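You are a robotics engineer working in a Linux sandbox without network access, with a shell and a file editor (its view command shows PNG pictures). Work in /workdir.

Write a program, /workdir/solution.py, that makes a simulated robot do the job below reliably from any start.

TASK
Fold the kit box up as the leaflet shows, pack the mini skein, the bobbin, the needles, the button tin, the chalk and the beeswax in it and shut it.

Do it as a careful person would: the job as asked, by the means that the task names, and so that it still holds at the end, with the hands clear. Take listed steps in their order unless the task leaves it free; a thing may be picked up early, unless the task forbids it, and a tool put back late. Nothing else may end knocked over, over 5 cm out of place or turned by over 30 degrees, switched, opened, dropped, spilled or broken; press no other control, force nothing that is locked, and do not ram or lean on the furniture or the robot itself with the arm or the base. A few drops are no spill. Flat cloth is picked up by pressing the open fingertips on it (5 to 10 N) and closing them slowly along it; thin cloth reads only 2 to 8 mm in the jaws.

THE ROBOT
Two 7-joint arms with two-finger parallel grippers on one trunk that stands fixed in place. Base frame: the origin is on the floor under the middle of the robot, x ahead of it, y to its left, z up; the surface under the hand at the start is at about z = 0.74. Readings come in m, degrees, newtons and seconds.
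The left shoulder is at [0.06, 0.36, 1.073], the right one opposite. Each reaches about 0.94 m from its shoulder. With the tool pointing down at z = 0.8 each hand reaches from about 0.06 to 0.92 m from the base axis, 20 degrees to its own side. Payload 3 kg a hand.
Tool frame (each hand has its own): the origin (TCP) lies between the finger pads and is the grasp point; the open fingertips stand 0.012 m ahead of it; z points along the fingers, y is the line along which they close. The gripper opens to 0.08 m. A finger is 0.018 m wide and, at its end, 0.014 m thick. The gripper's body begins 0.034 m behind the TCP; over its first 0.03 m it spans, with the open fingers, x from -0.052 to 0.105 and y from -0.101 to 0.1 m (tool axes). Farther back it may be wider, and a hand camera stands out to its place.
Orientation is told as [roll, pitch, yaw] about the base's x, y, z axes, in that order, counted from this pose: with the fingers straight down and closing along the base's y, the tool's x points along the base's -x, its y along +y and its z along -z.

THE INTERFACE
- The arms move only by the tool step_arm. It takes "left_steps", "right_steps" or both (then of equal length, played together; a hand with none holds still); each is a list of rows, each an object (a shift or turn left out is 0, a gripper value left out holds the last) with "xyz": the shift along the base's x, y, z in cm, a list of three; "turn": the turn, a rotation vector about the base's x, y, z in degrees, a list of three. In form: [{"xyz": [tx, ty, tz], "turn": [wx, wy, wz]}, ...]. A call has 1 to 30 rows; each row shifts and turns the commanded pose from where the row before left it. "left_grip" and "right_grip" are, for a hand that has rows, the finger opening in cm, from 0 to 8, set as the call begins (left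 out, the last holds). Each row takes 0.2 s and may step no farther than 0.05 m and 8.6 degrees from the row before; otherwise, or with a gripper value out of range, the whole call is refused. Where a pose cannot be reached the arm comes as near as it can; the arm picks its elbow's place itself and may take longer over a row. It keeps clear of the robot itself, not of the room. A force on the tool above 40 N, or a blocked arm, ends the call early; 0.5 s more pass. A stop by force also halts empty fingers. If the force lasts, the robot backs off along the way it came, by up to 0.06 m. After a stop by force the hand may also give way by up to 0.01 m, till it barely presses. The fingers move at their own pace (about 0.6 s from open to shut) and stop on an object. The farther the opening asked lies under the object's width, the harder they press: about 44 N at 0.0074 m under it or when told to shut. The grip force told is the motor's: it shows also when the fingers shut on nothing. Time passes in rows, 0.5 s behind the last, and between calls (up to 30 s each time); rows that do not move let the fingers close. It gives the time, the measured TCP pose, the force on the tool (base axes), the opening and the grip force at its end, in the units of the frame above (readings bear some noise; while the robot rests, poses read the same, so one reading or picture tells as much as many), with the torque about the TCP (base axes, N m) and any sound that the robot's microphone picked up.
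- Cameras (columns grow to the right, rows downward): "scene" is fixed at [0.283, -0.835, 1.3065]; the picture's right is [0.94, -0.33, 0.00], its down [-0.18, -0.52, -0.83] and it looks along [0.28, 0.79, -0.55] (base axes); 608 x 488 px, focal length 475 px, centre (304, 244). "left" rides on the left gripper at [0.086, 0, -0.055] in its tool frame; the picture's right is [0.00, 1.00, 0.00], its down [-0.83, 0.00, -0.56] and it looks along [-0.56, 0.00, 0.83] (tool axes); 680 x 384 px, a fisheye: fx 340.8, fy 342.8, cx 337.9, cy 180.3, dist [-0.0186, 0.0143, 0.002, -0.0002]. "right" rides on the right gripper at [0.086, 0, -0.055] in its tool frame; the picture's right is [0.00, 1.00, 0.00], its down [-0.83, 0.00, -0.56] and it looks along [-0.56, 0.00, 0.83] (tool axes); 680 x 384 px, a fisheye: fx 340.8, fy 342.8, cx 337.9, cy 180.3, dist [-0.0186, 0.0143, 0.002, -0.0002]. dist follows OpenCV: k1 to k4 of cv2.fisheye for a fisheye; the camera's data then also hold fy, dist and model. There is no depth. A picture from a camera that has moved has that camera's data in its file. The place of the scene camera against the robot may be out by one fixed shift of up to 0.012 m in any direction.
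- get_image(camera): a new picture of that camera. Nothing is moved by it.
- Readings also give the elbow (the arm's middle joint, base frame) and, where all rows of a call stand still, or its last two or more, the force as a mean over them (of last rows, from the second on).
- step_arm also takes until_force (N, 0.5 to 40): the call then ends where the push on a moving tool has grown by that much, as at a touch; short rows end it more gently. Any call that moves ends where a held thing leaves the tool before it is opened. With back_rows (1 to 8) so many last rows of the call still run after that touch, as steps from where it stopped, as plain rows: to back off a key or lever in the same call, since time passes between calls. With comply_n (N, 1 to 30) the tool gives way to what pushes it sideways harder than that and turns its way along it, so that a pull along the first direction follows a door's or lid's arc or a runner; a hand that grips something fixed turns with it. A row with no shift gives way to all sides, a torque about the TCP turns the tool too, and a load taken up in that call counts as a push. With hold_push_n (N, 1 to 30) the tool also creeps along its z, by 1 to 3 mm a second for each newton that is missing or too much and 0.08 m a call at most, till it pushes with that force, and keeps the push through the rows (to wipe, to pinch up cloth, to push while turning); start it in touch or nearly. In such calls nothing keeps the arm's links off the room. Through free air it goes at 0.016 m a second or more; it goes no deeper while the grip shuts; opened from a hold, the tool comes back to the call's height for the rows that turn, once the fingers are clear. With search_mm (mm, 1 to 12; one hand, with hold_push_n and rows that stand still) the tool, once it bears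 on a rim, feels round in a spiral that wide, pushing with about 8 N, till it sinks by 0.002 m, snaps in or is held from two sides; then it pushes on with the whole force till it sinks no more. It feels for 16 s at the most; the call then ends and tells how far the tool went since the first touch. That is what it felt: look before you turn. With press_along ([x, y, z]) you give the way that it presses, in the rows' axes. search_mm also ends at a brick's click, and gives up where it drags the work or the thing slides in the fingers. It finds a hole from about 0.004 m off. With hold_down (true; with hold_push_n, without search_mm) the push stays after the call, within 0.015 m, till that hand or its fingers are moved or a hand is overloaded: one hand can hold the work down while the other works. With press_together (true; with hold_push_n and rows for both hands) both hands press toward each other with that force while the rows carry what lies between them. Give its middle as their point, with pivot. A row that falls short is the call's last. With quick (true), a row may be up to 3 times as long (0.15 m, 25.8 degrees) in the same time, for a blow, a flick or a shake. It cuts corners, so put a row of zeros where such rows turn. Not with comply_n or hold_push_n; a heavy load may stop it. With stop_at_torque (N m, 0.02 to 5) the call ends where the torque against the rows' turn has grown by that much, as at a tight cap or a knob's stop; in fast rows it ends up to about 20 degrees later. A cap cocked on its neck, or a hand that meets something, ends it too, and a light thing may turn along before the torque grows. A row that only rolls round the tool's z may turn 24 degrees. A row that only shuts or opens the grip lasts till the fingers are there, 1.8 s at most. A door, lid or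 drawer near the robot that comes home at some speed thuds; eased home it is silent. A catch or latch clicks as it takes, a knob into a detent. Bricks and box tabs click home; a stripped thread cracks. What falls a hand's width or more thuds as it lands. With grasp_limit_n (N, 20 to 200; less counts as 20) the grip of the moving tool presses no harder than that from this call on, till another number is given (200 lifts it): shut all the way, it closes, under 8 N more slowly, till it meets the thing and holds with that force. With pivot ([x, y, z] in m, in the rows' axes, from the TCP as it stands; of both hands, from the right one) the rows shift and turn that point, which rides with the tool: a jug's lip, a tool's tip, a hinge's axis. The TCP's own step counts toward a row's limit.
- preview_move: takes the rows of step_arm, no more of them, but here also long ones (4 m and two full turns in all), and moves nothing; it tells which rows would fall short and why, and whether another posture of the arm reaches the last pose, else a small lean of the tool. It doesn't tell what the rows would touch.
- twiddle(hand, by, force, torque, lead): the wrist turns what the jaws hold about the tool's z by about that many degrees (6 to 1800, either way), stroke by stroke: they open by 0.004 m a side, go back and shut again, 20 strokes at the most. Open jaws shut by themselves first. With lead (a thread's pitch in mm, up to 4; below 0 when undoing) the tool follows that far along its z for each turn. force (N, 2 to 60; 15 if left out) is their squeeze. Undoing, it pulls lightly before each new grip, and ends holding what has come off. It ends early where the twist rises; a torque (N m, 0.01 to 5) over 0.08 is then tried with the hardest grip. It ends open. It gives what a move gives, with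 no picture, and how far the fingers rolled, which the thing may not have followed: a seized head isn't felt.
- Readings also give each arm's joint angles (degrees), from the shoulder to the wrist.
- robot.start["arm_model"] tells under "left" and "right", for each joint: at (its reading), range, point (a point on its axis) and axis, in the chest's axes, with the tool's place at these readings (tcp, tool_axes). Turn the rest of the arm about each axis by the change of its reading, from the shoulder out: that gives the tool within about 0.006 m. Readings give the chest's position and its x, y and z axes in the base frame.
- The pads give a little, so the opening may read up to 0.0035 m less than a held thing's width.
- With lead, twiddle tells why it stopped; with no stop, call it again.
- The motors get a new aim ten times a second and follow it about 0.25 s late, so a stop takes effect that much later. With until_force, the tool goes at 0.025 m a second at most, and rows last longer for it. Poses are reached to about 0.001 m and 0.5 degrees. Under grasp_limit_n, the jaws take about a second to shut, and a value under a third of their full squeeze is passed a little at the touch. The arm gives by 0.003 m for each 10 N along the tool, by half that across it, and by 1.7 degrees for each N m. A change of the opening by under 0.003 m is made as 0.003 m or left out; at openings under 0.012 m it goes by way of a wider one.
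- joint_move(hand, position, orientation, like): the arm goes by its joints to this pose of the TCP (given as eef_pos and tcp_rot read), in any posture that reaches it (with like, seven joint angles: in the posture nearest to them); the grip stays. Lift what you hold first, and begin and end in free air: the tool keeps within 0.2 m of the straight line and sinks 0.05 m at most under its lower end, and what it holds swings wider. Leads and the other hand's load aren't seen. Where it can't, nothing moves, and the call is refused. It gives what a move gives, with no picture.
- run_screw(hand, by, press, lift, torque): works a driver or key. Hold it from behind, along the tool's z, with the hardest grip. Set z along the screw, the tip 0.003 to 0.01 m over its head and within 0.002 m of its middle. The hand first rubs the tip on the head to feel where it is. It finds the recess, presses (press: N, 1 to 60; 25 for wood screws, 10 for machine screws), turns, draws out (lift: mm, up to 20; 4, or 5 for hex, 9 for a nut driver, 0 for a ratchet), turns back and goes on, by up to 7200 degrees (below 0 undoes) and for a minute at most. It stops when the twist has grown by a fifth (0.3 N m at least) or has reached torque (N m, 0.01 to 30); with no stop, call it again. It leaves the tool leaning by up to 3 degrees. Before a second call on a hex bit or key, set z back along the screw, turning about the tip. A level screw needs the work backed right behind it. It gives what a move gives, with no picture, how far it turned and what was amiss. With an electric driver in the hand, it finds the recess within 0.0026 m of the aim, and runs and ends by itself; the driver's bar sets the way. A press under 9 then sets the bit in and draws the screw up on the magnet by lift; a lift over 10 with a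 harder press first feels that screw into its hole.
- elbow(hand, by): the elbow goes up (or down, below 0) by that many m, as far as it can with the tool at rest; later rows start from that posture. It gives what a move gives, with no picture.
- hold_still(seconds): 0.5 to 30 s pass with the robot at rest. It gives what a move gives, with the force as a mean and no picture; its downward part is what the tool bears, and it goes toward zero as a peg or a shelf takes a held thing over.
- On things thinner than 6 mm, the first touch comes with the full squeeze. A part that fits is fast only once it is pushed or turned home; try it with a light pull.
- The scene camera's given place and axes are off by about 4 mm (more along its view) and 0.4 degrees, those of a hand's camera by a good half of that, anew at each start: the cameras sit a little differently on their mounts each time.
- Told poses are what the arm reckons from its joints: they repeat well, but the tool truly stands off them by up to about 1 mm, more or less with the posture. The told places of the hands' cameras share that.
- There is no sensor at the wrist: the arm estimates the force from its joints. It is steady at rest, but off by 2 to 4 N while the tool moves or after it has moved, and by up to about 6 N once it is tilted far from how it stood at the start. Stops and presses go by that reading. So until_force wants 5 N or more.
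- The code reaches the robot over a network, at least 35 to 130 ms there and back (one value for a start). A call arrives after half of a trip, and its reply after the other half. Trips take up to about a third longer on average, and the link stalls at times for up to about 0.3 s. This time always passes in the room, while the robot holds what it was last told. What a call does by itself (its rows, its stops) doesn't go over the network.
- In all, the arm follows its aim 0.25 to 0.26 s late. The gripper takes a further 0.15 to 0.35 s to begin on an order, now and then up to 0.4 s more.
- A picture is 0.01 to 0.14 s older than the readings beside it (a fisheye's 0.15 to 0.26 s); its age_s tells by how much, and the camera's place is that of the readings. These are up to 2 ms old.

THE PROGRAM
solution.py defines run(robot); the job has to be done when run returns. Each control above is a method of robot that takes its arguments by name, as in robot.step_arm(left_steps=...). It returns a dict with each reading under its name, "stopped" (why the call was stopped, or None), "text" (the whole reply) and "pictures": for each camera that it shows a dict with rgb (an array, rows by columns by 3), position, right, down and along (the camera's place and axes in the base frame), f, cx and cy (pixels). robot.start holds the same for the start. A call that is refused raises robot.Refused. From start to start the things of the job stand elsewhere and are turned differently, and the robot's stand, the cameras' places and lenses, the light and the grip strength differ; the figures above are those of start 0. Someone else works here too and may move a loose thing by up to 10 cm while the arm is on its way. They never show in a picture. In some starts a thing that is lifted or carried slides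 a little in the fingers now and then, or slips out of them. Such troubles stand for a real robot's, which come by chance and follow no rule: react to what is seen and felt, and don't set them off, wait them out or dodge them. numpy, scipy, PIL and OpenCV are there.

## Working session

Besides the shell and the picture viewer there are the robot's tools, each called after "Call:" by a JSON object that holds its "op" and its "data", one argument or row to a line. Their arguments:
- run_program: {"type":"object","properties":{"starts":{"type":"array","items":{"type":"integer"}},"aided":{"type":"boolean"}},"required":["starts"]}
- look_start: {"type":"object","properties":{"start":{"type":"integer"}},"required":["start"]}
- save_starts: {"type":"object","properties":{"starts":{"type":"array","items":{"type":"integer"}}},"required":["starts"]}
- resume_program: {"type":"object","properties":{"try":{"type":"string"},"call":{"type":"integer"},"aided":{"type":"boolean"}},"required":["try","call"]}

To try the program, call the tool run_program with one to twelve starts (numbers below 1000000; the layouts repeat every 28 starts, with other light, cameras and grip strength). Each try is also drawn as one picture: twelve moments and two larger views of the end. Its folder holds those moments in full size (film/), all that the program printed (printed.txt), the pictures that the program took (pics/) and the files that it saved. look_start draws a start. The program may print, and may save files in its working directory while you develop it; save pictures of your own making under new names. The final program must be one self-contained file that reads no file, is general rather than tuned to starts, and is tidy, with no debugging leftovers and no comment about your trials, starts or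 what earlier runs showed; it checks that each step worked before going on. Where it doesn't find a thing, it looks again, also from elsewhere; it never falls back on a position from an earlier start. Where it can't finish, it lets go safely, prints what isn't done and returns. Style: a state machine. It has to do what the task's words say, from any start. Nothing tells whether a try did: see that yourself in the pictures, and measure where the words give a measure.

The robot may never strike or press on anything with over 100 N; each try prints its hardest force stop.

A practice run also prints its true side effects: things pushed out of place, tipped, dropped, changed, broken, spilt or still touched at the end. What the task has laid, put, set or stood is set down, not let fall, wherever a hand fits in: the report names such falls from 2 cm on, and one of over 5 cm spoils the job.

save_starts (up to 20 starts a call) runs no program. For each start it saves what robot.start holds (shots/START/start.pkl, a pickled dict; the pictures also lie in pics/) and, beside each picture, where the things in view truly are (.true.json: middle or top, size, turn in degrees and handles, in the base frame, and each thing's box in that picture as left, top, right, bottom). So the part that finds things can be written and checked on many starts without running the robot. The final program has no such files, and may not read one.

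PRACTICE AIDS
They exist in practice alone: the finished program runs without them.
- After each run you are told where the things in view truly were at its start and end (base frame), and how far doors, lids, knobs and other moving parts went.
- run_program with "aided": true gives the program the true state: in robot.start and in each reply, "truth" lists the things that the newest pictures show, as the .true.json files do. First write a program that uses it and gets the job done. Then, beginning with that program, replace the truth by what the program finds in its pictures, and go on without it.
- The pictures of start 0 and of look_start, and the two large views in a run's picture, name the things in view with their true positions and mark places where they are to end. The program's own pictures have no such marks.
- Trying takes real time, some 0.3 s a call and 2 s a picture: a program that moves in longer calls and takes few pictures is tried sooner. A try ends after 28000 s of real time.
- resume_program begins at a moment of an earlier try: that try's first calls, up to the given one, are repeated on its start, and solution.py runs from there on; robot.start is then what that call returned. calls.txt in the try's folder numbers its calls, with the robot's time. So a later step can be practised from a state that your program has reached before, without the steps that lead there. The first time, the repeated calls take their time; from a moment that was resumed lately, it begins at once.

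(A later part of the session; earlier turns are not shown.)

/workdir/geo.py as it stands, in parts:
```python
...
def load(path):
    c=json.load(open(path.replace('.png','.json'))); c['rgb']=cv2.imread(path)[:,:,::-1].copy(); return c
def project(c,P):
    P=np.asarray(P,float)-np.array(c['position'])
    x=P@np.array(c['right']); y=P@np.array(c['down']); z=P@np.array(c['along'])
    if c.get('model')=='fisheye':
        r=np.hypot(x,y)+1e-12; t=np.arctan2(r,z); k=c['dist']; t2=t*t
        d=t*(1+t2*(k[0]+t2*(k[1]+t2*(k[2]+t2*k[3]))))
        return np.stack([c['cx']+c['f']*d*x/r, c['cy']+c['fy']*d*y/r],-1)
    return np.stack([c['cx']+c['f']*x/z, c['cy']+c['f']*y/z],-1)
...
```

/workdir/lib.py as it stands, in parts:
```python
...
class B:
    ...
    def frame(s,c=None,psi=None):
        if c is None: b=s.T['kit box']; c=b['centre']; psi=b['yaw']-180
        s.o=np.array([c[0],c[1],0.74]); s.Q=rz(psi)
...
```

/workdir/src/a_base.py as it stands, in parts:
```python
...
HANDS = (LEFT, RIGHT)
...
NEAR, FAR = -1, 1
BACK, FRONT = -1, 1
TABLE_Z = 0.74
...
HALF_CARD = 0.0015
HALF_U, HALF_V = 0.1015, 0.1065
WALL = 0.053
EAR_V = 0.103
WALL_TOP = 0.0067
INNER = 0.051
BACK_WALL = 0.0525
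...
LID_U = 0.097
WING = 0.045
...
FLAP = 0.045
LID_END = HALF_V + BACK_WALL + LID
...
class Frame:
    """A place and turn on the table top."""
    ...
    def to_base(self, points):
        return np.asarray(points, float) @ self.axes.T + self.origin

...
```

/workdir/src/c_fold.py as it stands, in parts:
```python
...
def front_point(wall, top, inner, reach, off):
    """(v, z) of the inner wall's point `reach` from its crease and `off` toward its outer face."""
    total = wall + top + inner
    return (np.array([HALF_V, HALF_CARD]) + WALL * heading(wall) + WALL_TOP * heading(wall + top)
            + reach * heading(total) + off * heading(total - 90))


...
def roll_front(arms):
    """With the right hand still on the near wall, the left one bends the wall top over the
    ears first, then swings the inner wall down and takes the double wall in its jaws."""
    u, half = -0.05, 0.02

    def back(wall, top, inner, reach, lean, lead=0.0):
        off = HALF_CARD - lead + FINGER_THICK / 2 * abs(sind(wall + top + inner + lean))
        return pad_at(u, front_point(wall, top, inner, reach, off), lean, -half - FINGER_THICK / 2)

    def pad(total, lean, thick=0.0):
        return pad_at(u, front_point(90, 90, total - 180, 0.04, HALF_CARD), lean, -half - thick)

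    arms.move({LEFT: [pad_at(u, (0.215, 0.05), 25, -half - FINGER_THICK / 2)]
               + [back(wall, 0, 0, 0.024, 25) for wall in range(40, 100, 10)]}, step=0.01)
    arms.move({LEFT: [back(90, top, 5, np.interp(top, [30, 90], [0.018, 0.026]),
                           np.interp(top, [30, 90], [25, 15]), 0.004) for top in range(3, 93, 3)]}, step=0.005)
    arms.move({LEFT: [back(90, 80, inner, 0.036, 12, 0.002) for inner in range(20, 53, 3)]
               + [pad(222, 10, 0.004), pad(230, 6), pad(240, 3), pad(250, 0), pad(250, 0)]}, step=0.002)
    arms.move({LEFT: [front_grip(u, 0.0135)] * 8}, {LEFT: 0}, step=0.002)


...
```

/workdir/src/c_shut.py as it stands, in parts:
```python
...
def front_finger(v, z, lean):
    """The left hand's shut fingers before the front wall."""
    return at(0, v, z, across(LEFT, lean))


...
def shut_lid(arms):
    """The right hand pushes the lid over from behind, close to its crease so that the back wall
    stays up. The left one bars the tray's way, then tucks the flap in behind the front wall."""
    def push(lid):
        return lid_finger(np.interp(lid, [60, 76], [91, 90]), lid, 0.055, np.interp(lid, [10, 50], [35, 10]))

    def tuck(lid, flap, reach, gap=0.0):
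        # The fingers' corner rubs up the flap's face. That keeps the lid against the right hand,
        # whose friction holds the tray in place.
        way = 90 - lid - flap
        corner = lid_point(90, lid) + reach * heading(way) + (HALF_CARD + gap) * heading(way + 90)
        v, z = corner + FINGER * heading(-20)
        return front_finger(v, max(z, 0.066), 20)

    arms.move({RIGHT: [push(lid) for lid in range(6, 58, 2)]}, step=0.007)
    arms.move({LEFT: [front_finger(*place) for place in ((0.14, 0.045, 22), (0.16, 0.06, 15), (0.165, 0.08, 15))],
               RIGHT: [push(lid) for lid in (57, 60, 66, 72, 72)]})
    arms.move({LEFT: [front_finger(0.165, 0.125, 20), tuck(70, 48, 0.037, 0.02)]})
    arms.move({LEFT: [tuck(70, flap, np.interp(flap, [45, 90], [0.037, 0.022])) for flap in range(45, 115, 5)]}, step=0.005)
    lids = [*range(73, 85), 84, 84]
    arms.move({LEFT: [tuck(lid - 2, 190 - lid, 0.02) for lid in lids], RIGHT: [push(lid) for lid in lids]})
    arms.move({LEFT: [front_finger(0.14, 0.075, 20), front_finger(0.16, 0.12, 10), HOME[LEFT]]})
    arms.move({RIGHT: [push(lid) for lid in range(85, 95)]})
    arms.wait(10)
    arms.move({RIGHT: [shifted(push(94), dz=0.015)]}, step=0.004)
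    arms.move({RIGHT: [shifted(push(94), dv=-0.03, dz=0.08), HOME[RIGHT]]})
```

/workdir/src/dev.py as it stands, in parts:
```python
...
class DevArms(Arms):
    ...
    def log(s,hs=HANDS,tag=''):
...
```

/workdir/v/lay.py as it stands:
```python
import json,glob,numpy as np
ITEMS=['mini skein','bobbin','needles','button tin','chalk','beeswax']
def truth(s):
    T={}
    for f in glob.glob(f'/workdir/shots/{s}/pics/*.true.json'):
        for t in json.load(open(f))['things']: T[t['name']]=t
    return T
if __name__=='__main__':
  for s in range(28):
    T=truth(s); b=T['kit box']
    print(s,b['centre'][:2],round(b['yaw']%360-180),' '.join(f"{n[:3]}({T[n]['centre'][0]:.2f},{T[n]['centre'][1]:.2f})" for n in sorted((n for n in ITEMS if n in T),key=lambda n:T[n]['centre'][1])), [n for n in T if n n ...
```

View /tmp/m.png

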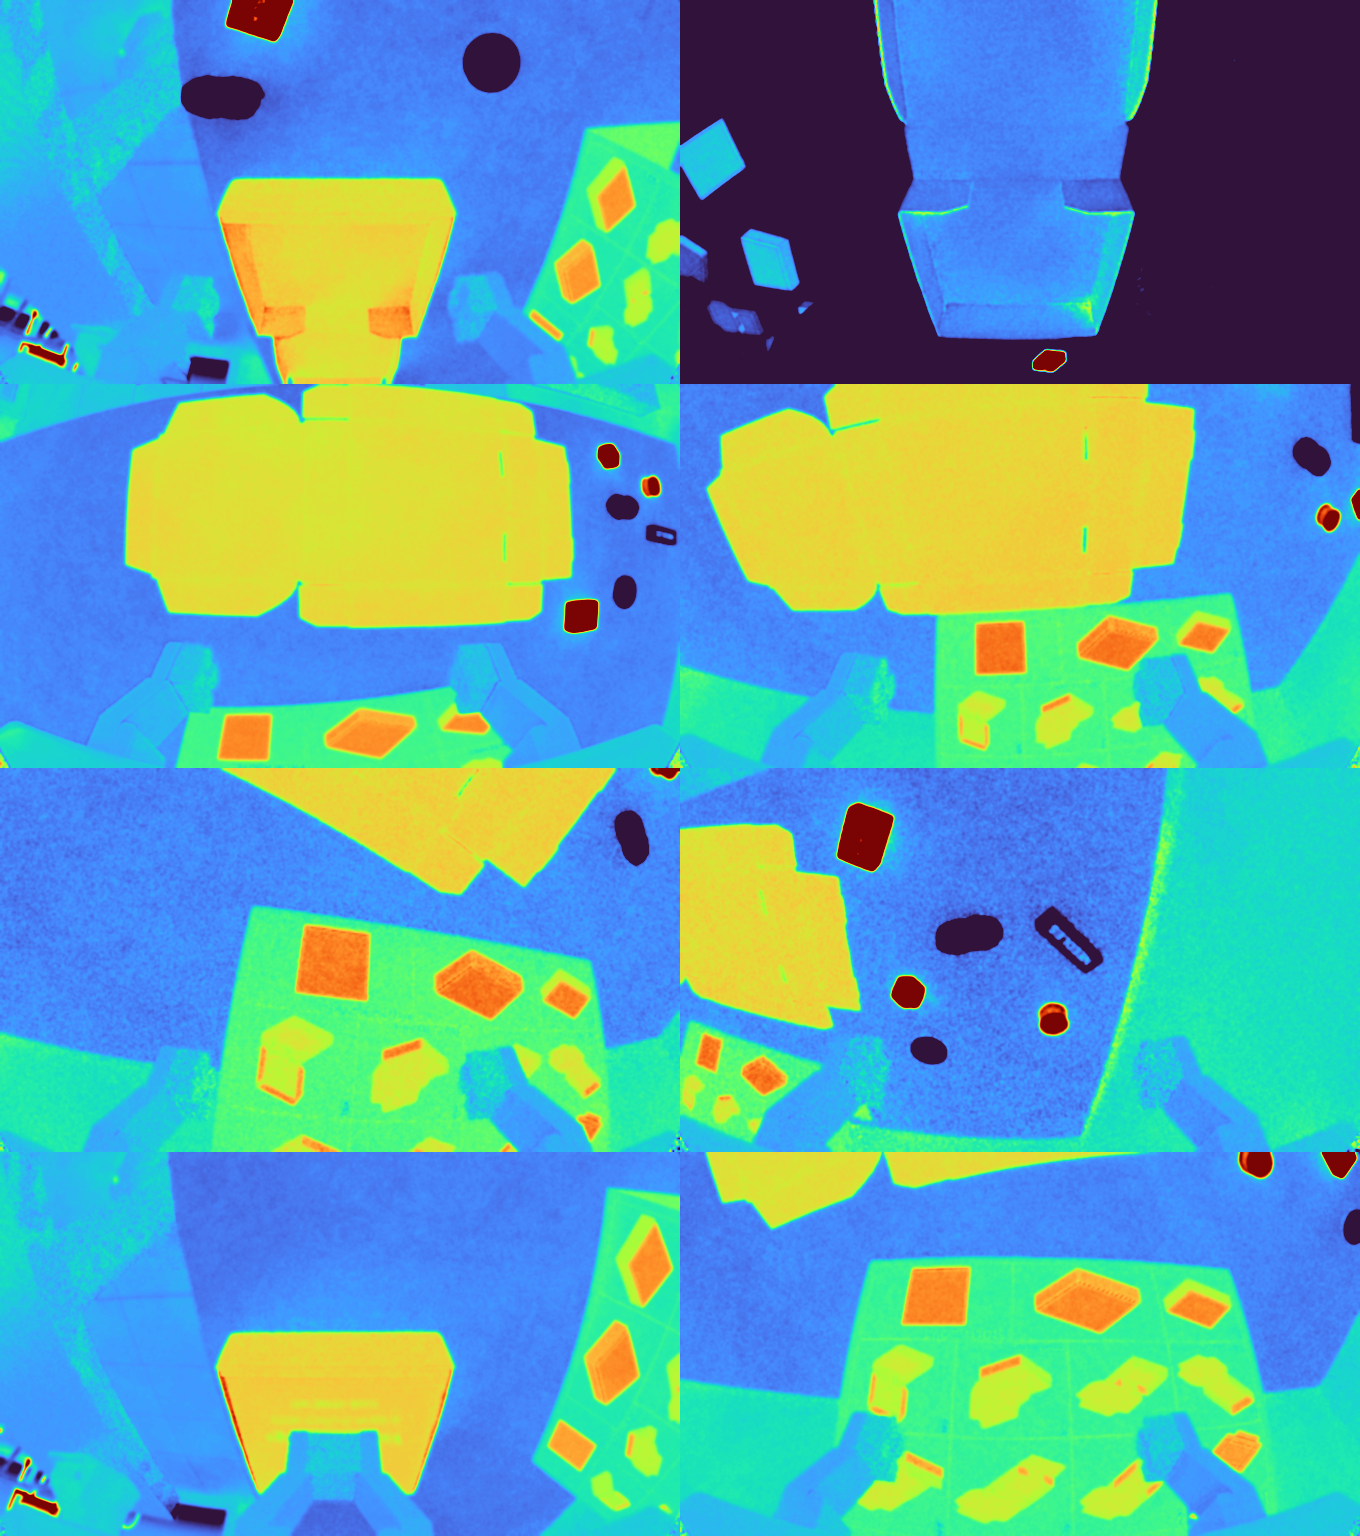

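```bash
cd /workdir
cat > src/b_vision.py <<'E'


# ---------------------------------------------------------------------------------- pictures

GRID = 0.004
GRID_X, GRID_Y = np.arange(0.1, 1.1, GRID), np.arange(-0.8, 0.7, GRID)
TABLE_GRID = np.stack(np.meshgrid(GRID_X, GRID_Y, [TABLE_Z], indexing="ij"), -1)[:, :, 0]
CARD_WARMTH = 0.26


class Picture:
    """A hand camera's picture, taken with open jaws. Its colours are the log ratios warmth
    (red to blue), green and light, each less that of the table top."""

    def __init__(self, hand, shot, mount, table=None):
        self.hand = hand
        self.told = np.array(shot["position"]), np.array([shot["right"], shot["down"], shot["along"]])
        self.focal, self.centre = np.array([shot["f"], shot["fy"]]), np.array([shot["cx"], shot["cy"]])
        self.lens = np.polynomial.Polynomial([1, *shot["dist"]])
        self.correct(mount)
        red, green, blue = cv2.split(np.log(cv2.GaussianBlur(shot["rgb"].astype(np.float32), (0, 0), 1) + 4))
        colours = np.dstack([red - blue, green - (red + blue) / 2, (red + green + blue) / 3])
        right, down = np.abs(np.indices(red.shape).T - self.centre[::-1]).T[::-1] / self.focal[:, None, None]
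        down[:int(self.centre[1])] = 0
        self.valid = ~((right > 0.29) & (down > np.where(right < 0.64, 0.2, 0.36)))
        around = TABLE_GRID[(GRID_X > 0.4) & (GRID_X < 0.85)][:, (GRID_Y > -0.6) & (GRID_Y < 0.5)]
        samples = self.sample(colours, self.project(around))[self.shows(self.project(around))]
        warmth = np.percentile(samples[:, 0], 15) if table is None else table[0]
        self.table = np.median(samples[np.abs(samples[:, 0] - warmth) < 0.07], axis=0)
        self.colours = colours - self.table
        warmth = self.colours[..., 0]
        self.card = np.interp(warmth, [0.1, 0.28, 0.55, 0.7], [-1, 1, 1, -1]).astype(np.float32) * self.valid

    def correct(self, mount):
        """Applies the shift and turn by which the camera sits off its told place."""
        position, axes = self.told
        self.position = position + mount[:3] @ axes
        self.axes = Rotation.from_rotvec(mount[3:]).as_matrix() @ axes

    def project(self, points):
        local = (points - self.position) @ self.axes.T
        radius = np.linalg.norm(local[..., :2], axis=-1, keepdims=True) + 1e-9
        angle = np.minimum(np.arctan2(radius, local[..., 2:]), 1.5)
        return self.centre + self.focal * local[..., :2] / radius * angle * self.lens(angle ** 2)

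    def rays(self, pixels):
        """Unit directions in the camera's axes."""
        flat = (pixels - self.centre) / self.focal
        angle = radius = np.linalg.norm(flat, axis=-1, keepdims=True) + 1e-9
        for _ in range(6):
            angle = radius / self.lens(angle ** 2)
        return np.concatenate([flat / radius * np.sin(angle), np.cos(angle)], axis=-1)

    def onto_table(self, ways):
        return (self.position + ways * (TABLE_Z - self.position[2]) / np.minimum(ways[..., 2:], -1e-3))[..., :2]

    @staticmethod
    def sample(image, pixels):
        return cv2.remap(image, pixels.astype(np.float32), None, cv2.INTER_LINEAR)

    def shows(self, pixels):
        return self.sample(self.valid.astype(np.float32), pixels) > 0.99

    def from_above(self, image):
        """The image as it falls on the table grid, with zeros where nothing is seen."""
        return self.sample((image * self.valid).astype(np.float32), self.project(TABLE_GRID))


# ----------------------------------------------------------------------------------- the box

def mirrored(*half):
    return [*half, *[(-u, v) for u, v in half[::-1]]]


def panel_name(side, part, end=None):
    return " ".join(filter(None, [{NEAR: "near", FAR: "far"}[side], {FRONT: "front", BACK: "back"}.get(end), part]))


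def blank_panels():
    """Each panel's parent, the way from its crease outward, and its outline in the flat blank,
    which begins on the crease."""
    top, inner = HALF_V + WALL, HALF_V + WALL + WALL_TOP
    lid, edge, rim = -HALF_V - BACK_WALL, HALF_U + WALL, LID_U + WING
    panels = {
        "floor": (None, (0, 0), mirrored((HALF_U, -HALF_V), (HALF_U, HALF_V))),
        "front wall": ("floor", (0, 1), mirrored((HALF_U, HALF_V), (HALF_U, top))),
        "wall top": ("front wall", (0, 1), mirrored((HALF_U, top), (HALF_U, inner))),
        "inner wall": ("wall top", (0, 1), mirrored((0.0975, inner), (0.0975, inner + INNER))),
        "back wall": ("floor", (0, -1), mirrored((HALF_U, -HALF_V), (HALF_U, lid))),
        "lid": ("back wall", (0, -1), mirrored((LID_U, lid), (LID_U, -LID_END))),
        "flap": ("lid", (0, -1), mirrored((0.092, -LID_END), (0.08, -LID_END - FLAP))),
    }
    wall = [(HALF_U, -EAR_V), (HALF_U, EAR_V), (edge, EAR_V), (edge, -EAR_V)]
    ear = [(0.105, EAR_V), (0.152, EAR_V), (0.152, 0.141), (0.143, 0.161), (0.105, 0.161)]
    wing = [(LID_U, -0.165), (0.114, -0.17), (0.129, -0.186), (rim, -0.213), (rim, -0.337), (LID_U, -0.355)]
    for side in (NEAR, FAR):
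        panels[panel_name(side, "wall")] = "floor", (side, 0), np.multiply(wall, (side, 1))
        panels[panel_name(side, "wing")] = "lid", (side, 0), np.multiply(wing, (side, 1))
        for end in (FRONT, BACK):
            panels[panel_name(side, "ear", end)] = panel_name(side, "wall"), (0, end), np.multiply(ear, (side, end))
    return panels


PANELS = blank_panels()


def rim_points():
    """Points round both faces of every panel, as rows of panel, place and way along the rim."""
    rims = []
    for index, (_, _, outline) in enumerate(PANELS.values()):
        for z in (-HALF_CARD, HALF_CARD):
            rim = []
            for start, way in zip(outline, np.roll(outline, -1, axis=0) - outline):
                length = np.linalg.norm(way)
                rim += [(index, *(start + way * share), z, *way / length, 0)
                        for share in np.linspace(0, 1, 1 + int(length / 0.008), endpoint=False)]
            rims.append(np.array(rim))
    return np.vstack(rims), np.cumsum([len(rim) for rim in rims])[:-1]


RIMS, RIM_ENDS = rim_points()


class Box:
    """Where the box lies and how far each crease is folded, in degrees."""

    def __init__(self, frame, angles):
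        self.frame, self.angles = frame, {name: angles.get(name, 0.0) for name in PANELS}

    def folded(self, angles):
        return Box(self.frame, {**self.angles, **angles})

    def rims(self):
        """The rim points and the ways along the rim, in the base frame."""
        swings = Rotation.from_rotvec([np.array([dv, -du, 0]) * self.angles[name]
                                       for name, (_, (du, dv), _) in PANELS.items()], degrees=True).as_matrix()
        places = {None: (self.frame.axes, self.frame.to_base([0, 0, HALF_CARD]))}
        for (name, (parent, _, outline)), swing in zip(PANELS.items(), swings):
            rotation, shift = places[parent]
            crease = np.array([*outline[0], 0])
            places[name] = rotation @ swing, shift + rotation @ (crease - swing @ crease)
        rotations, shifts = (np.array([places[name][k] for name in PANELS])[RIMS[:, 0].astype(int)] for k in (0, 1))
        return np.einsum("nij,nj->ni", rotations, RIMS[:, 1:4]) + shifts, np.einsum("nij,nj->ni", rotations, RIMS[:, 4:])


def silhouette(pixels, shape):
    mask = np.zeros(shape, np.uint8)
    for face in np.split(np.round(16 * pixels).astype(np.int32), RIM_ENDS):
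        cv2.fillPoly(mask, [face], 1, shift=4)
    return mask


def overlap(box, pictures):
    """Card less bare ground within the box's silhouettes, in pixels."""
    points = box.rims()[0]
    return sum(float(picture.card[silhouette(picture.project(points), picture.card.shape) > 0].sum())
               for picture in pictures)


def search_table(box, pictures):
    """The box of that shape where its footprint covers the most card."""
    card = np.clip(sum(picture.from_above(picture.card) for picture in pictures), -1, 1)
    middle = 115

    def match(yaw):
        points = Box(Frame(0, 0, yaw), box.angles).rims()[0]
        footprint = silhouette(points[:, 1::-1] / GRID + middle, (2 * middle + 1,) * 2)
        cover = cv2.filter2D(card, -1, footprint.astype(np.float32), borderType=cv2.BORDER_CONSTANT)
        row, column = np.unravel_index(cover.argmax(), cover.shape)
        return cover.max(), GRID_X[row], GRID_Y[column], yaw

    return Box(Frame(*max(map(match, range(-60, 61, 2)))[1:]), box.angles)


def search_angle(box, name, pictures):
    """The box with that crease at its best angle; where nothing tells, it stays as it was."""
    expected = box.angles[name]
    angle = max([expected, *range(0, 105, 4)],
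                key=lambda angle: overlap(box.folded({name: angle}), pictures) - 4 * abs(angle - expected))
    return box.folded({name: angle})


def trace_outline(box, picture, reach):
    """Looks for the card's border within `reach` pixels of the silhouette's. Gives the rim
    points where it is found, the rays to it, and how many rim points were tried."""
    points, ways = box.rims()
    pixels = picture.project(points)
    along = picture.project(points + 0.001 * ways) - pixels
    normals = along[:, ::-1] * [1, -1] / (np.linalg.norm(along, axis=1, keepdims=True) + 1e-9)
    mask = silhouette(pixels, picture.card.shape).astype(np.float32)

    def lines(offsets, chosen=slice(None)):
        return pixels[chosen, None] + normals[chosen, None] * np.array(offsets)[:, None]

    normals *= np.where(np.diff(picture.sample(mask, lines([-3, 3]))) < 0, 1, -1)
    on_border = (picture.sample(mask, lines([-6, -3, -1, 1.7, 4, 7])) > 0.5) == [1, 1, 1, 0, 0, 0]
    chosen = np.flatnonzero(on_border.all(axis=1) & picture.shows(lines([-reach - 4, reach + 4])).all(axis=1))
    if not len(chosen):
        return chosen, np.zeros((0, 3)), 0
    offsets = np.arange(-reach - 4, reach + 4.1, 0.5)
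    profiles = picture.sample(picture.colours[..., 0].copy(), lines(offsets, chosen)).clip(0, CARD_WARMTH + 0.04)
    steps = cv2.filter2D(profiles, -1, np.linspace(1, -1, 13)[None] / 3.5)[:, 8:-8]
    best = (steps * (1 - 0.3 * (offsets[8:-8] / reach) ** 2)).argmax(axis=1)
    found = (steps[np.arange(len(chosen)), best] > 0.06) & (best > 0) & (best < steps.shape[1] - 1)
    borders = pixels[chosen] + normals[chosen] * offsets[8 + best, None]
    return chosen[found], picture.rays(borders[found]), len(chosen)


def fit_box(box, pictures, creases, mounts=None):
    """Fits the place and those creases to the card's border, and with `mounts` the cameras'
    too. Gives the box and the share of its silhouettes' border that the pictures bear out."""
    expected = np.array([box.angles[name] for name in creases])
    values = np.r_[box.frame.x, box.frame.y, box.frame.yaw, expected, np.zeros(12 if mounts else 0)]
    spreads = np.r_[0.1, 0.1, 20, np.full(len(creases), 8), np.tile(np.repeat([0.0015, 0.003], 3), 2 if mounts else 0)]
    prior = values.copy()

    def unpack(values):
        if mounts:
            mounts.update(zip(HANDS, values[-12:].reshape(2, 6)))
            for picture in pictures:
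                picture.correct(mounts[picture.hand])
        return Box(Frame(*values[:3]), {**box.angles, **dict(zip(creases, values[3:]))})

    def misses(values):
        points, ways = unpack(values).rims()
        parts = []
        for picture, (chosen, rays, _) in zip(pictures, traces):
            sight = points[chosen] - picture.position
            normals = np.cross(rays @ picture.axes, ways[chosen])
            angles = (sight * normals).sum(axis=1) / np.linalg.norm(sight, axis=1) / np.linalg.norm(normals, axis=1)
            parts.append(angles * picture.focal[0])
        return np.concatenate(parts)

    def errors(values):
        pixels = misses(values)
        return np.r_[0.3 * pixels / (1 + (pixels / (reach / 3)) ** 2) ** 0.25, (values - prior) / spreads]

    for reach in (20, 10, 5, 5):
        traces = [trace_outline(unpack(values), picture, reach) for picture in pictures]
        values = least_squares(errors, values, x_scale=spreads, max_nfev=8).x
    return unpack(values), np.sum(np.abs(misses(values)) < 2.5) / max(60, sum(trace[2] for trace in traces))
E
cat > v/vis.py <<'E'
import sys,json,glob,pickle,time; sys.path.insert(0,'/workdir'); sys.path.insert(0,'/workdir/v')
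import geo
exec(''.join(open(f).read() for f in sorted(glob.glob('/workdir/src/[abcd]_*.py'))))
from lay import truth
np.set_printoptions(precision=4,suppress=True,linewidth=200)
def pic(f,mount=np.zeros(6),table=None):
    c=geo.load(f); p=Picture('left' if 'left' in f else 'right',c,mount,table); p.rgb=c['rgb']; p.file=f; return p
def draw(box,p,k=1):
    im=cv2.resize(p.rgb[:,:,::-1],None,fx=k,fy=k,interpolation=cv2.INTER_CUBIC).copy()
    im=np.clip(im*1.4,0,255).astype(np.uint8)
    px=p.project(box.rims()[0])
    for i,face in enumerate(np.split(np.round(16*((px+0.5)*k-0.5)).astype(np.int32),RIM_ENDS)):
        if i%2: cv2.polylines(im,[face],True,(0,0,255),1,cv2.LINE_AA,4)
    return im
def true_pose(T):
    c=[];w=[]
    b=T['kit box']; yaw=b['yaw']%360-180
    return np.array(b['centre'][:2]),yaw
E
cat > v/t_blank.py <<'E'
exec(open('/workdir/v/vis.py').read())
for s in range(28):
    t=time.time()
    ps=[pic(f'shots/{s}/pics/000_{h}.png') for h in HANDS]
    b=search_table(Box(Frame(),{}),ps); t1=time.time()
    c,yaw=true_pose(truth(s)); f0=b.frame
    b,q=fit_box(b,ps,[]); f=b.frame
    print(s,'coarse %.0f %.0f %.0f'%((f0.x-c[0])*1e3,(f0.y-c[1])*1e3,f0.yaw-yaw),'fine %.1f %.1f %.1f q=%.2f'%((f.x-c[0])*1e3,(f.y-c[1])*1e3,f.yaw-yaw,q),'%.2f %.2f s'%(t1-t,time.time()-t1),[p.table.round(2) for p in ps])
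E
python3 v/t_blank.py
```

```text
0 coarse 1 -6 0 fine 1.9 -0.8 0.6 q=0.78 0.44 0.07 s [array([-0.11,  0.04,  4.42], dtype=float32), array([-0.14,  0.03,  4.47], dtype=float32)]
1 coarse 1 -4 -1 fine 1.1 -2.4 -0.5 q=0.88 0.44 0.06 s [array([-0.15,  0.03,  4.61], dtype=float32), array([-0.22,  0.03,  4.56], dtype=float32)]
2 coarse 5 -2 -1 fine 2.1 -2.3 -0.3 q=0.81 0.43 0.07 s [array([-0.04,  0.04,  4.1 ], dtype=float32), array([-0.09,  0.04,  4.16], dtype=float32)]
3 coarse -1 -4 0 fine 1.1 -0.1 -0.2 q=0.98 0.42 0.06 s [array([-0.11,  0.02,  4.29], dtype=float32), array([-0.09,  0.02,  4.61], dtype=float32)]
4 coarse 0 -2 0 fine 0.7 1.6 0.6 q=0.96 0.39 0.06 s [array([0.02, 0.03, 4.47], dtype=float32), array([-0.08,  0.04,  4.66], dtype=float32)]
5 coarse 0 1 -2 fine -0.5 -0.0 -1.0 q=0.96 0.40 0.06 s [array([-0.06,  0.05,  4.47], dtype=float32), array([0.02, 0.05, 4.54], dtype=float32)]
6 coarse 3 -5 -1 fine -0.1 -2.6 -0.2 q=0.84 0.41 0.07 s [array([-0.18,  0.04,  4.33], dtype=float32), array([-0.15,  0.04,  4.27], dtype=float32)]
7 coarse 0 -2 1 fine 0.6 2.2 0.4 q=0.93 0.42 0.06 s [array([-0.14,  0.  ,  4.32], dtype=float32), array([-0.16, -0.  ,  4.31], dtype=float32)]
8 coarse 1 -5 -1 fine 1.7 -2.4 0.1 q=0.94 0.40 0.06 s [array([-0.12,  0.03,  4.76], dtype=float32), array([-0.22,  0.04,  4.81], dtype=float32)]
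9 coarse -2 -7 0 fine -0.9 -2.5 0.6 q=0.89 0.41 0.06 s [array([-0.09,  0.03,  4.37], dtype=float32), array([-0.1 ,  0.04,  4.26], dtype=float32)]
10 coarse -5 2 0 fine -0.6 1.5 0.5 q=0.89 0.40 0.07 s [array([-0.16,  0.02,  4.32], dtype=float32), array([-0.14,  0.01,  4.32], dtype=float32)]
11 coarse 0 -5 1 fine 0.6 1.9 0.1 q=0.76 0.41 0.07 s [array([-0.12,  0.03,  4.58], dtype=float32), array([-0.12,  0.03,  4.56], dtype=float32)]
12 coarse -6 -2 0 fine -3.9 1.4 -0.2 q=0.97 0.41 0.07 s [array([-0.06,  0.01,  4.52], dtype=float32), array([-0.12,  0.01,  4.46], dtype=float32)]
13 coarse 1 -1 -1 fine 2.5 0.3 -0.4 q=0.93 0.41 0.06 s [array([-0.18,  0.01,  4.32], dtype=float32), array([-0.24,  0.01,  4.15], dtype=float32)]
14 coarse 1 -3 -1 fine 3.9 -4.4 -0.7 q=0.96 0.42 0.06 s [array([-0.16,  0.03,  4.54], dtype=float32), array([-0.15,  0.02,  4.63], dtype=float32)]
15 coarse -1 -3 -1 fine 0.4 -0.9 -0.0 q=0.96 0.41 0.06 s [array([-0.13,  0.04,  4.46], dtype=float32), array([-0.06,  0.03,  4.5 ], dtype=float32)]
16 coarse 3 -1 0 fine -0.0 0.1 0.4 q=0.92 0.41 0.07 s [array([-0.08,  0.03,  4.42], dtype=float32), array([-0.12,  0.05,  4.47], dtype=float32)]
17 coarse 2 -4 -2 fine 0.1 0.4 -0.6 q=0.97 0.41 0.07 s [array([-0.23,  0.01,  4.61], dtype=float32), array([-0.19,  0.01,  4.48], dtype=float32)]
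18 coarse 0 -1 0 fine 2.3 1.6 -0.4 q=0.99 0.40 0.05 s [array([-0.07,  0.01,  4.52], dtype=float32), array([-0.12,  0.04,  4.49], dtype=float32)]
19 coarse 1 -1 0 fine 1.7 0.6 -0.2 q=0.99 0.41 0.06 s [array([-0.07,  0.08,  4.55], dtype=float32), array([-0.26,  0.03,  4.62], dtype=float32)]
20 coarse -3 -3 0 fine 0.9 -0.9 -0.0 q=0.91 0.41 0.07 s [array([-0.22,  0.04,  4.57], dtype=float32), array([-0.11,  0.05,  4.4 ], dtype=float32)]
21 coarse 1 -1 -1 fine 3.4 0.6 -0.0 q=0.96 0.40 0.06 s [array([-0.08,  0.02,  4.29], dtype=float32), array([-0.1 ,  0.03,  4.31], dtype=float32)]
22 coarse 3 1 0 fine 1.2 1.3 0.4 q=0.93 0.39 0.06 s [array([-0.13,  0.04,  4.56], dtype=float32), array([-0.2 ,  0.04,  4.55], dtype=float32)]
23 coarse 1 -2 1 fine 0.8 -1.6 0.7 q=0.81 0.39 0.07 s [array([-0.14,  0.02,  4.61], dtype=float32), array([-0.14,  0.01,  4.56], dtype=float32)]
24 coarse -1 -2 -1 fine -0.9 2.6 -0.2 q=0.83 0.41 0.07 s [array([-0.12,  0.01,  4.67], dtype=float32), array([-0.26,  0.04,  4.37], dtype=float32)]
25 coarse 3 -2 -1 fine 1.2 2.2 -0.0 q=0.94 0.43 0.07 s [array([-0.04,  0.03,  4.16], dtype=float32), array([-0.11,  0.04,  4.21], dtype=float32)]
26 coarse 2 -1 0 fine 2.2 0.9 0.4 q=0.99 0.41 0.06 s [array([-0.1 ,  0.03,  4.4 ], dtype=float32), array([-0.1 ,  0.04,  4.28], dtype=float32)]
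27 coarse 2 -3 -1 fine 1.2 0.8 -0.3 q=0.98 0.42 0.07 s [array([-0.14,  0.02,  4.51], dtype=float32), array([-0.13,  0.01,  4.43], dtype=float32)]
```

```bash
cd /workdir; cat > v/t_avg.py <<'E'
exec(open('/workdir/v/vis.py').read())
res=0.0005
U,V=np.meshgrid(np.arange(0.18,-0.18,-res),np.arange(0.25,-0.44,-res),indexing='ij')
acc=0;accw=0;W=0
for s in range(28):
    ps=[pic(f'shots/{s}/pics/000_{h}.png') for h in HANDS]
    b=search_table(Box(Frame(),{}),ps); m={h:np.zeros(6) for h in HANDS}
    b,q=fit_box(b,ps,[],m); c,yaw=true_pose(truth(s)); f=b.frame
    print(s,'%.1f %.1f %.1f q=%.2f'%((f.x-c[0])*1e3,(f.y-c[1])*1e3,f.yaw-yaw,q),(m['left']*1e3).round(1),(m['right']*1e3).round(1))
    for p in ps:
        P=b.frame.to_base(np.stack([U,V,U*0+0.003],-1)); px=p.project(P)
        w=p.shows(px)/np.linalg.norm(P-p.position,axis=-1)**6
        acc=acc+p.sample(p.colours,px)*w[...,None]; W=W+w
A=acc/(W[...,None]+1e-9)
ims=[]
for g in (np.clip(A[...,0]/0.35,0,1),np.clip((A[...,2]+0.4)/1.0,0,1)):
    im=cv2.cvtColor((g*255).astype(np.uint8),cv2.COLOR_GRAY2BGR)
    for _,_,o in PANELS.values():
        o=np.array(o); q=np.stack([(0.25-o[:,1])/res,(0.18-o[:,0])/res],1)
        cv2.polylines(im,[np.round(q*16).astype(np.int32)],True,(0,0,255),1,cv2.LINE_AA,4)
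    ims.append(im)
cv2.imwrite('/tmp/m.png',np.vstack(ims)); np.save('/tmp/A.npy',A)
E
python3 v/t_avg.py
```

```text
0 -0.6 1.3 0.3 q=0.93 [ 0.2 -0.3  0.7 -1.  -1.8 -1.5] [-0.2 -3.2  4.4 -3.   0.   0.7]
1 -1.4 -1.3 -0.1 q=0.97 [-0.5 -0.9  0.5 -1.7 -0.2 -2.6] [ 0.4 -1.5  3.  -0.2  1.7  2.5]
2 -0.8 -0.9 -0.6 q=0.98 [ 0.  -0.8  0.6 -2.  -1.9 -1.5] [-0.  -2.5  4.3 -2.6  0.6 -0.1]
3 1.0 -1.0 0.2 q=0.99 [-0.3 -0.6 -0.1 -1.   0.8 -2. ] [ 0.3  0.8 -0.2  0.8  0.4  1.1]
4 -0.2 2.0 0.3 q=0.98 [-0.5  0.6  0.4  0.6  0.1  0.1] [ 0.5 -1.4  0.8 -2.  -1.3  0.4]
5 -1.0 -0.1 -0.7 q=0.97 [-0.3 -0.9 -0.6 -1.2  1.2 -1.6] [ 0.3  0.9  0.5  1.6 -0.4 -0.1]
6 -0.4 0.8 0.0 q=0.99 [-2.2 -1.4  0.1 -3.1  1.9 -2.9] [ 2.2 -0.4  2.5 -0.2 -3.6  0.7]
7 -1.2 2.8 0.3 q=0.97 [ 0.3 -0.4  0.2 -0.8 -1.5 -0.4] [-0.3 -1.5  2.5 -0.9 -0.9 -1.2]
8 1.2 -0.0 0.1 q=0.95 [ 0.4 -0.7  0.3 -0.9 -0.8 -1.4] [-0.4 -0.8  1.9  0.  -0.8 -0.2]
9 -2.6 -2.0 0.2 q=0.99 [-0.4  0.5  0.8  0.1 -1.   0.6] [ 0.5 -2.4  1.9 -2.6 -1.  -0.5]
10 -0.0 1.8 0.4 q=0.99 [-1.2  0.5 -0.8  0.3  2.7  1.4] [ 1.2  0.8 -1.   0.1 -1.3 -0.8]
11 -2.3 0.6 -0.1 q=0.99 [-1.7 -0.1 -1.2  0.2  4.3  0.1] [ 1.7 -1.6  3.7 -3.5 -5.6 -1.4]
12 -4.1 2.3 -0.1 q=0.99 [-1.  -0.2 -0.4 -0.3  1.4 -0.8] [ 1.   0.2  0.4  0.3 -1.8 -0.7]
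13 2.0 1.7 -0.4 q=0.99 [-0.8  0.2 -0.7 -0.2  1.9  0.2] [ 0.8 -0.5  1.2 -0.2 -2.1 -0.9]
14 2.6 -3.8 -0.3 q=0.99 [-0.7 -0.2 -0.4 -0.6  1.9 -0.9] [ 0.7 -0.1  0.8  0.5 -2.2 -0.5]
15 1.4 -0.7 -0.1 q=0.99 [-0.8  0.3 -0.3  0.1  1.5  0.7] [ 0.8  0.7 -1.2  0.4 -0.4  0.3]
16 -0.4 1.1 0.3 q=0.98 [-0.9  0.7 -0.5  0.8  1.   1.1] [ 0.9 -1.4  1.6 -0.5 -1.3 -1.3]
17 -0.6 0.9 -0.3 q=0.99 [-0.5 -0.8 -0.1 -1.9  0.3 -2. ] [ 0.5  0.5  0.5  1.  -1.1 -0.3]
18 2.0 1.6 -0.3 q=0.99 [-0.1 -0.3 -0.1 -0.4  0.3 -0.5] [ 0.1 -0.3  1.  -0.1  0.4  0.4]
19 0.9 1.8 -0.3 q=0.99 [-0.4  0.4  0.9 -1.2 -2.6 -0.8] [ 0.4 -0.8 -0.4 -0.5 -1.4 -0.3]
20 -1.5 1.9 -0.1 q=0.99 [ 0.1 -0.2  1.1 -0.2 -2.2 -1.9] [-0.1 -2.4  2.7 -2.2 -2.6 -0.4]
21 2.5 1.3 -0.2 q=0.99 [ 0.   0.8  0.6  0.5 -1.3  1.3] [-0.  -1.2  0.  -1.4  0.1  0.7]
22 -0.9 1.7 0.2 q=0.99 [-0.7 -1.1  0.2 -2.9 -0.1 -2. ] [ 0.7 -0.9  2.9 -0.6 -1.6 -1.3]
23 -1.2 -0.3 0.3 q=0.99 [-0.2  0.5  0.2  0.8 -0.5  0.5] [ 0.2 -2.6  2.9 -2.8 -0.5 -0. ]
24 -1.3 0.5 -0.3 q=0.97 [-1.   0.5 -1.2  0.6  2.8  0.6] [ 1.  -1.3  2.4 -0.5 -1.3 -1. ]
25 -0.4 3.2 -0.0 q=0.98 [-1.8 -0.3  0.9 -1.6  1.  -2. ] [ 1.8 -0.8  0.7 -1.5 -3.4  0.9]
26 2.0 0.8 0.5 q=0.99 [-0.6  0.1 -0.2 -0.1  1.1 -0.1] [ 0.6 -0.2  0.4 -0.3 -0.6  0. ]
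27 0.7 1.3 -0.4 q=0.98 [-0.4  0.1 -0.2  0.   0.8 -0.4] [ 0.4 -0.4  0.7 -0.2 -2.  -0.7]
```

View /tmp/m.png

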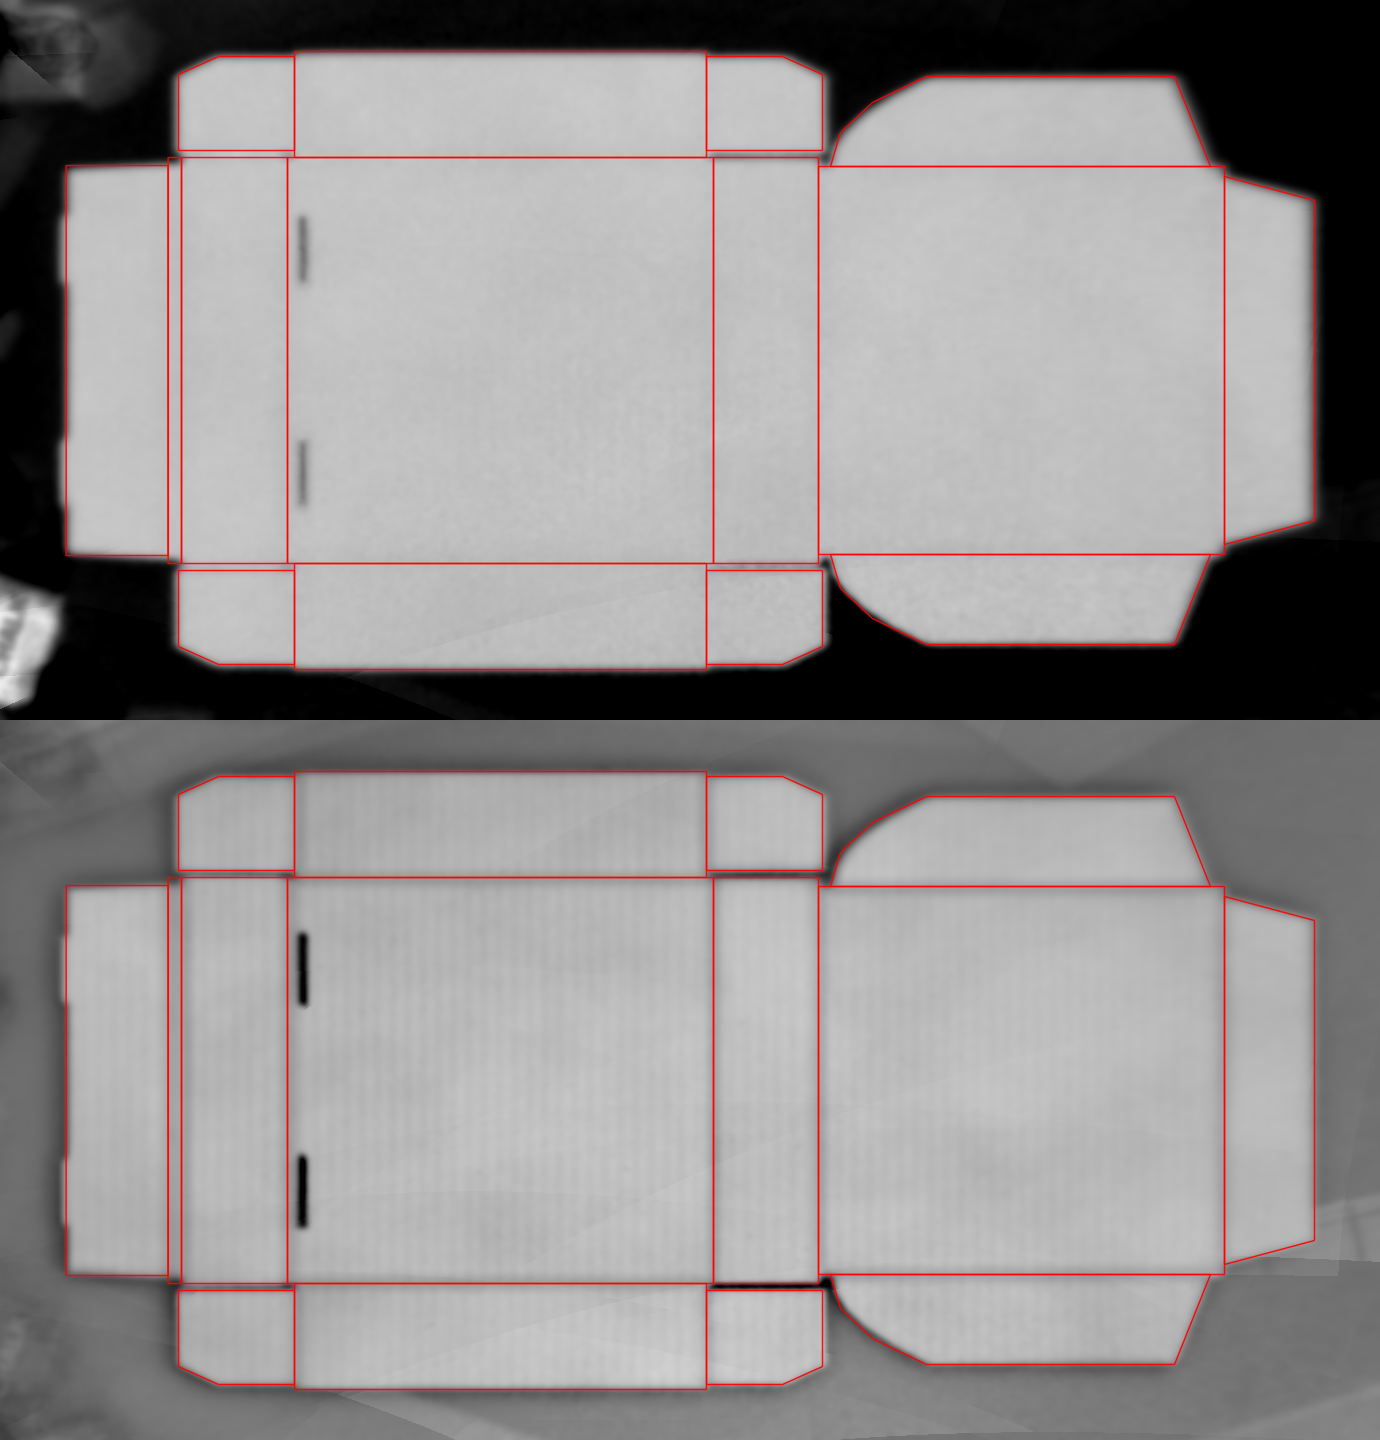

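```bash
cd /workdir; python3 - <<'E'
import re
s=open('src/b_vision.py').read()
s=s.replace("ear = [(0.105, EAR_V), (0.152, EAR_V), (0.152, 0.141), (0.143, 0.161), (0.105, 0.161)]","ear = [(0.1045, EAR_V), (0.152, EAR_V), (0.152, 0.142), (0.143, 0.163), (0.1045, 0.163)]")
s=s.replace("wing = [(LID_U, -0.165), (0.114, -0.17), (0.129, -0.186), (rim, -0.213), (rim, -0.337), (LID_U, -0.355)]","wing = [(LID_U, -0.166), (0.113, -0.171), (0.128, -0.187), (rim, -0.214), (rim, -0.337), (LID_U, -0.355)]")
s=s.replace("borders = pixels[chosen] + normals[chosen] * offsets[8 + best, None]","borders = pixels[chosen] + normals[chosen] * (offsets[8 + best, None] - BLEED)")
s=s.replace("CARD_WARMTH = 0.26\n","CARD_WARMTH = 0.26\nBLEED = 0.6          # pixels by which blur spreads the card's colour\n")
open('src/b_vision.py','w').write(s)
E
cat > v/t_bias.py <<'E'
exec(open('/workdir/v/vis.py').read())
P=[[pic(f'shots/{s}/pics/000_{h}.png') for h in HANDS] for s in range(28)]
for BLEED in (0,0.5,1,1.5):
    R=[]
    for s in range(28):
        ps=P[s]; c,yaw=true_pose(truth(s))
        m={h:np.zeros(6) for h in HANDS}
        b,q=fit_box(Box(Frame(*c,yaw),{}),ps,[],m); f=b.frame
        R.append([(f.x-c[0])*1e3,(f.y-c[1])*1e3,f.yaw-yaw,*m['right']*1e3])
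    R=np.array(R); print(BLEED,R.mean(0).round(1),R.std(0).round(1))
E
python3 v/t_bias.py
cat > v/t_it.py <<'E'
exec(open('/workdir/v/vis.py').read())
fs=['runs/078_start5/pics/%s.png'%n for n in ('203_left','213_left','223_left','232_left','241_left','250_left')]
ims=[]
for f in fs:
    p=pic(f); ims.append(np.clip(p.rgb[:,:,::-1]*1.3,0,255).astype(np.uint8))
cv2.imwrite('/tmp/m.png',np.vstack([np.hstack(ims[i:i+2]) for i in range(0,6,2)]))
E
python3 v/t_it.py
```

```text
0 [-0.1  0.5 -0.   0.5 -0.7  1.2 -0.6 -1.2 -0.1] [1.6 1.3 0.3 0.6 1.1 1.6 1.3 1.5 0.8]
0.5 [ 0.1 -0.4 -0.   0.2 -0.3  0.7  0.  -0.4  0. ] [1.3 1.3 0.3 0.6 1.1 1.5 1.2 1.4 0.8]
1 [ 0.3 -1.3 -0.1 -0.2  0.1  0.3  0.6  0.4  0.2] [1.4 1.3 0.3 0.6 1.1 1.4 1.3 1.4 0.7]
1.5 [ 0.4 -2.2 -0.1 -0.4  0.4 -0.1  1.2  1.1  0.3] [1.8 1.4 0.3 0.7 1.1 1.4 1.6 1.4 0.8]
```

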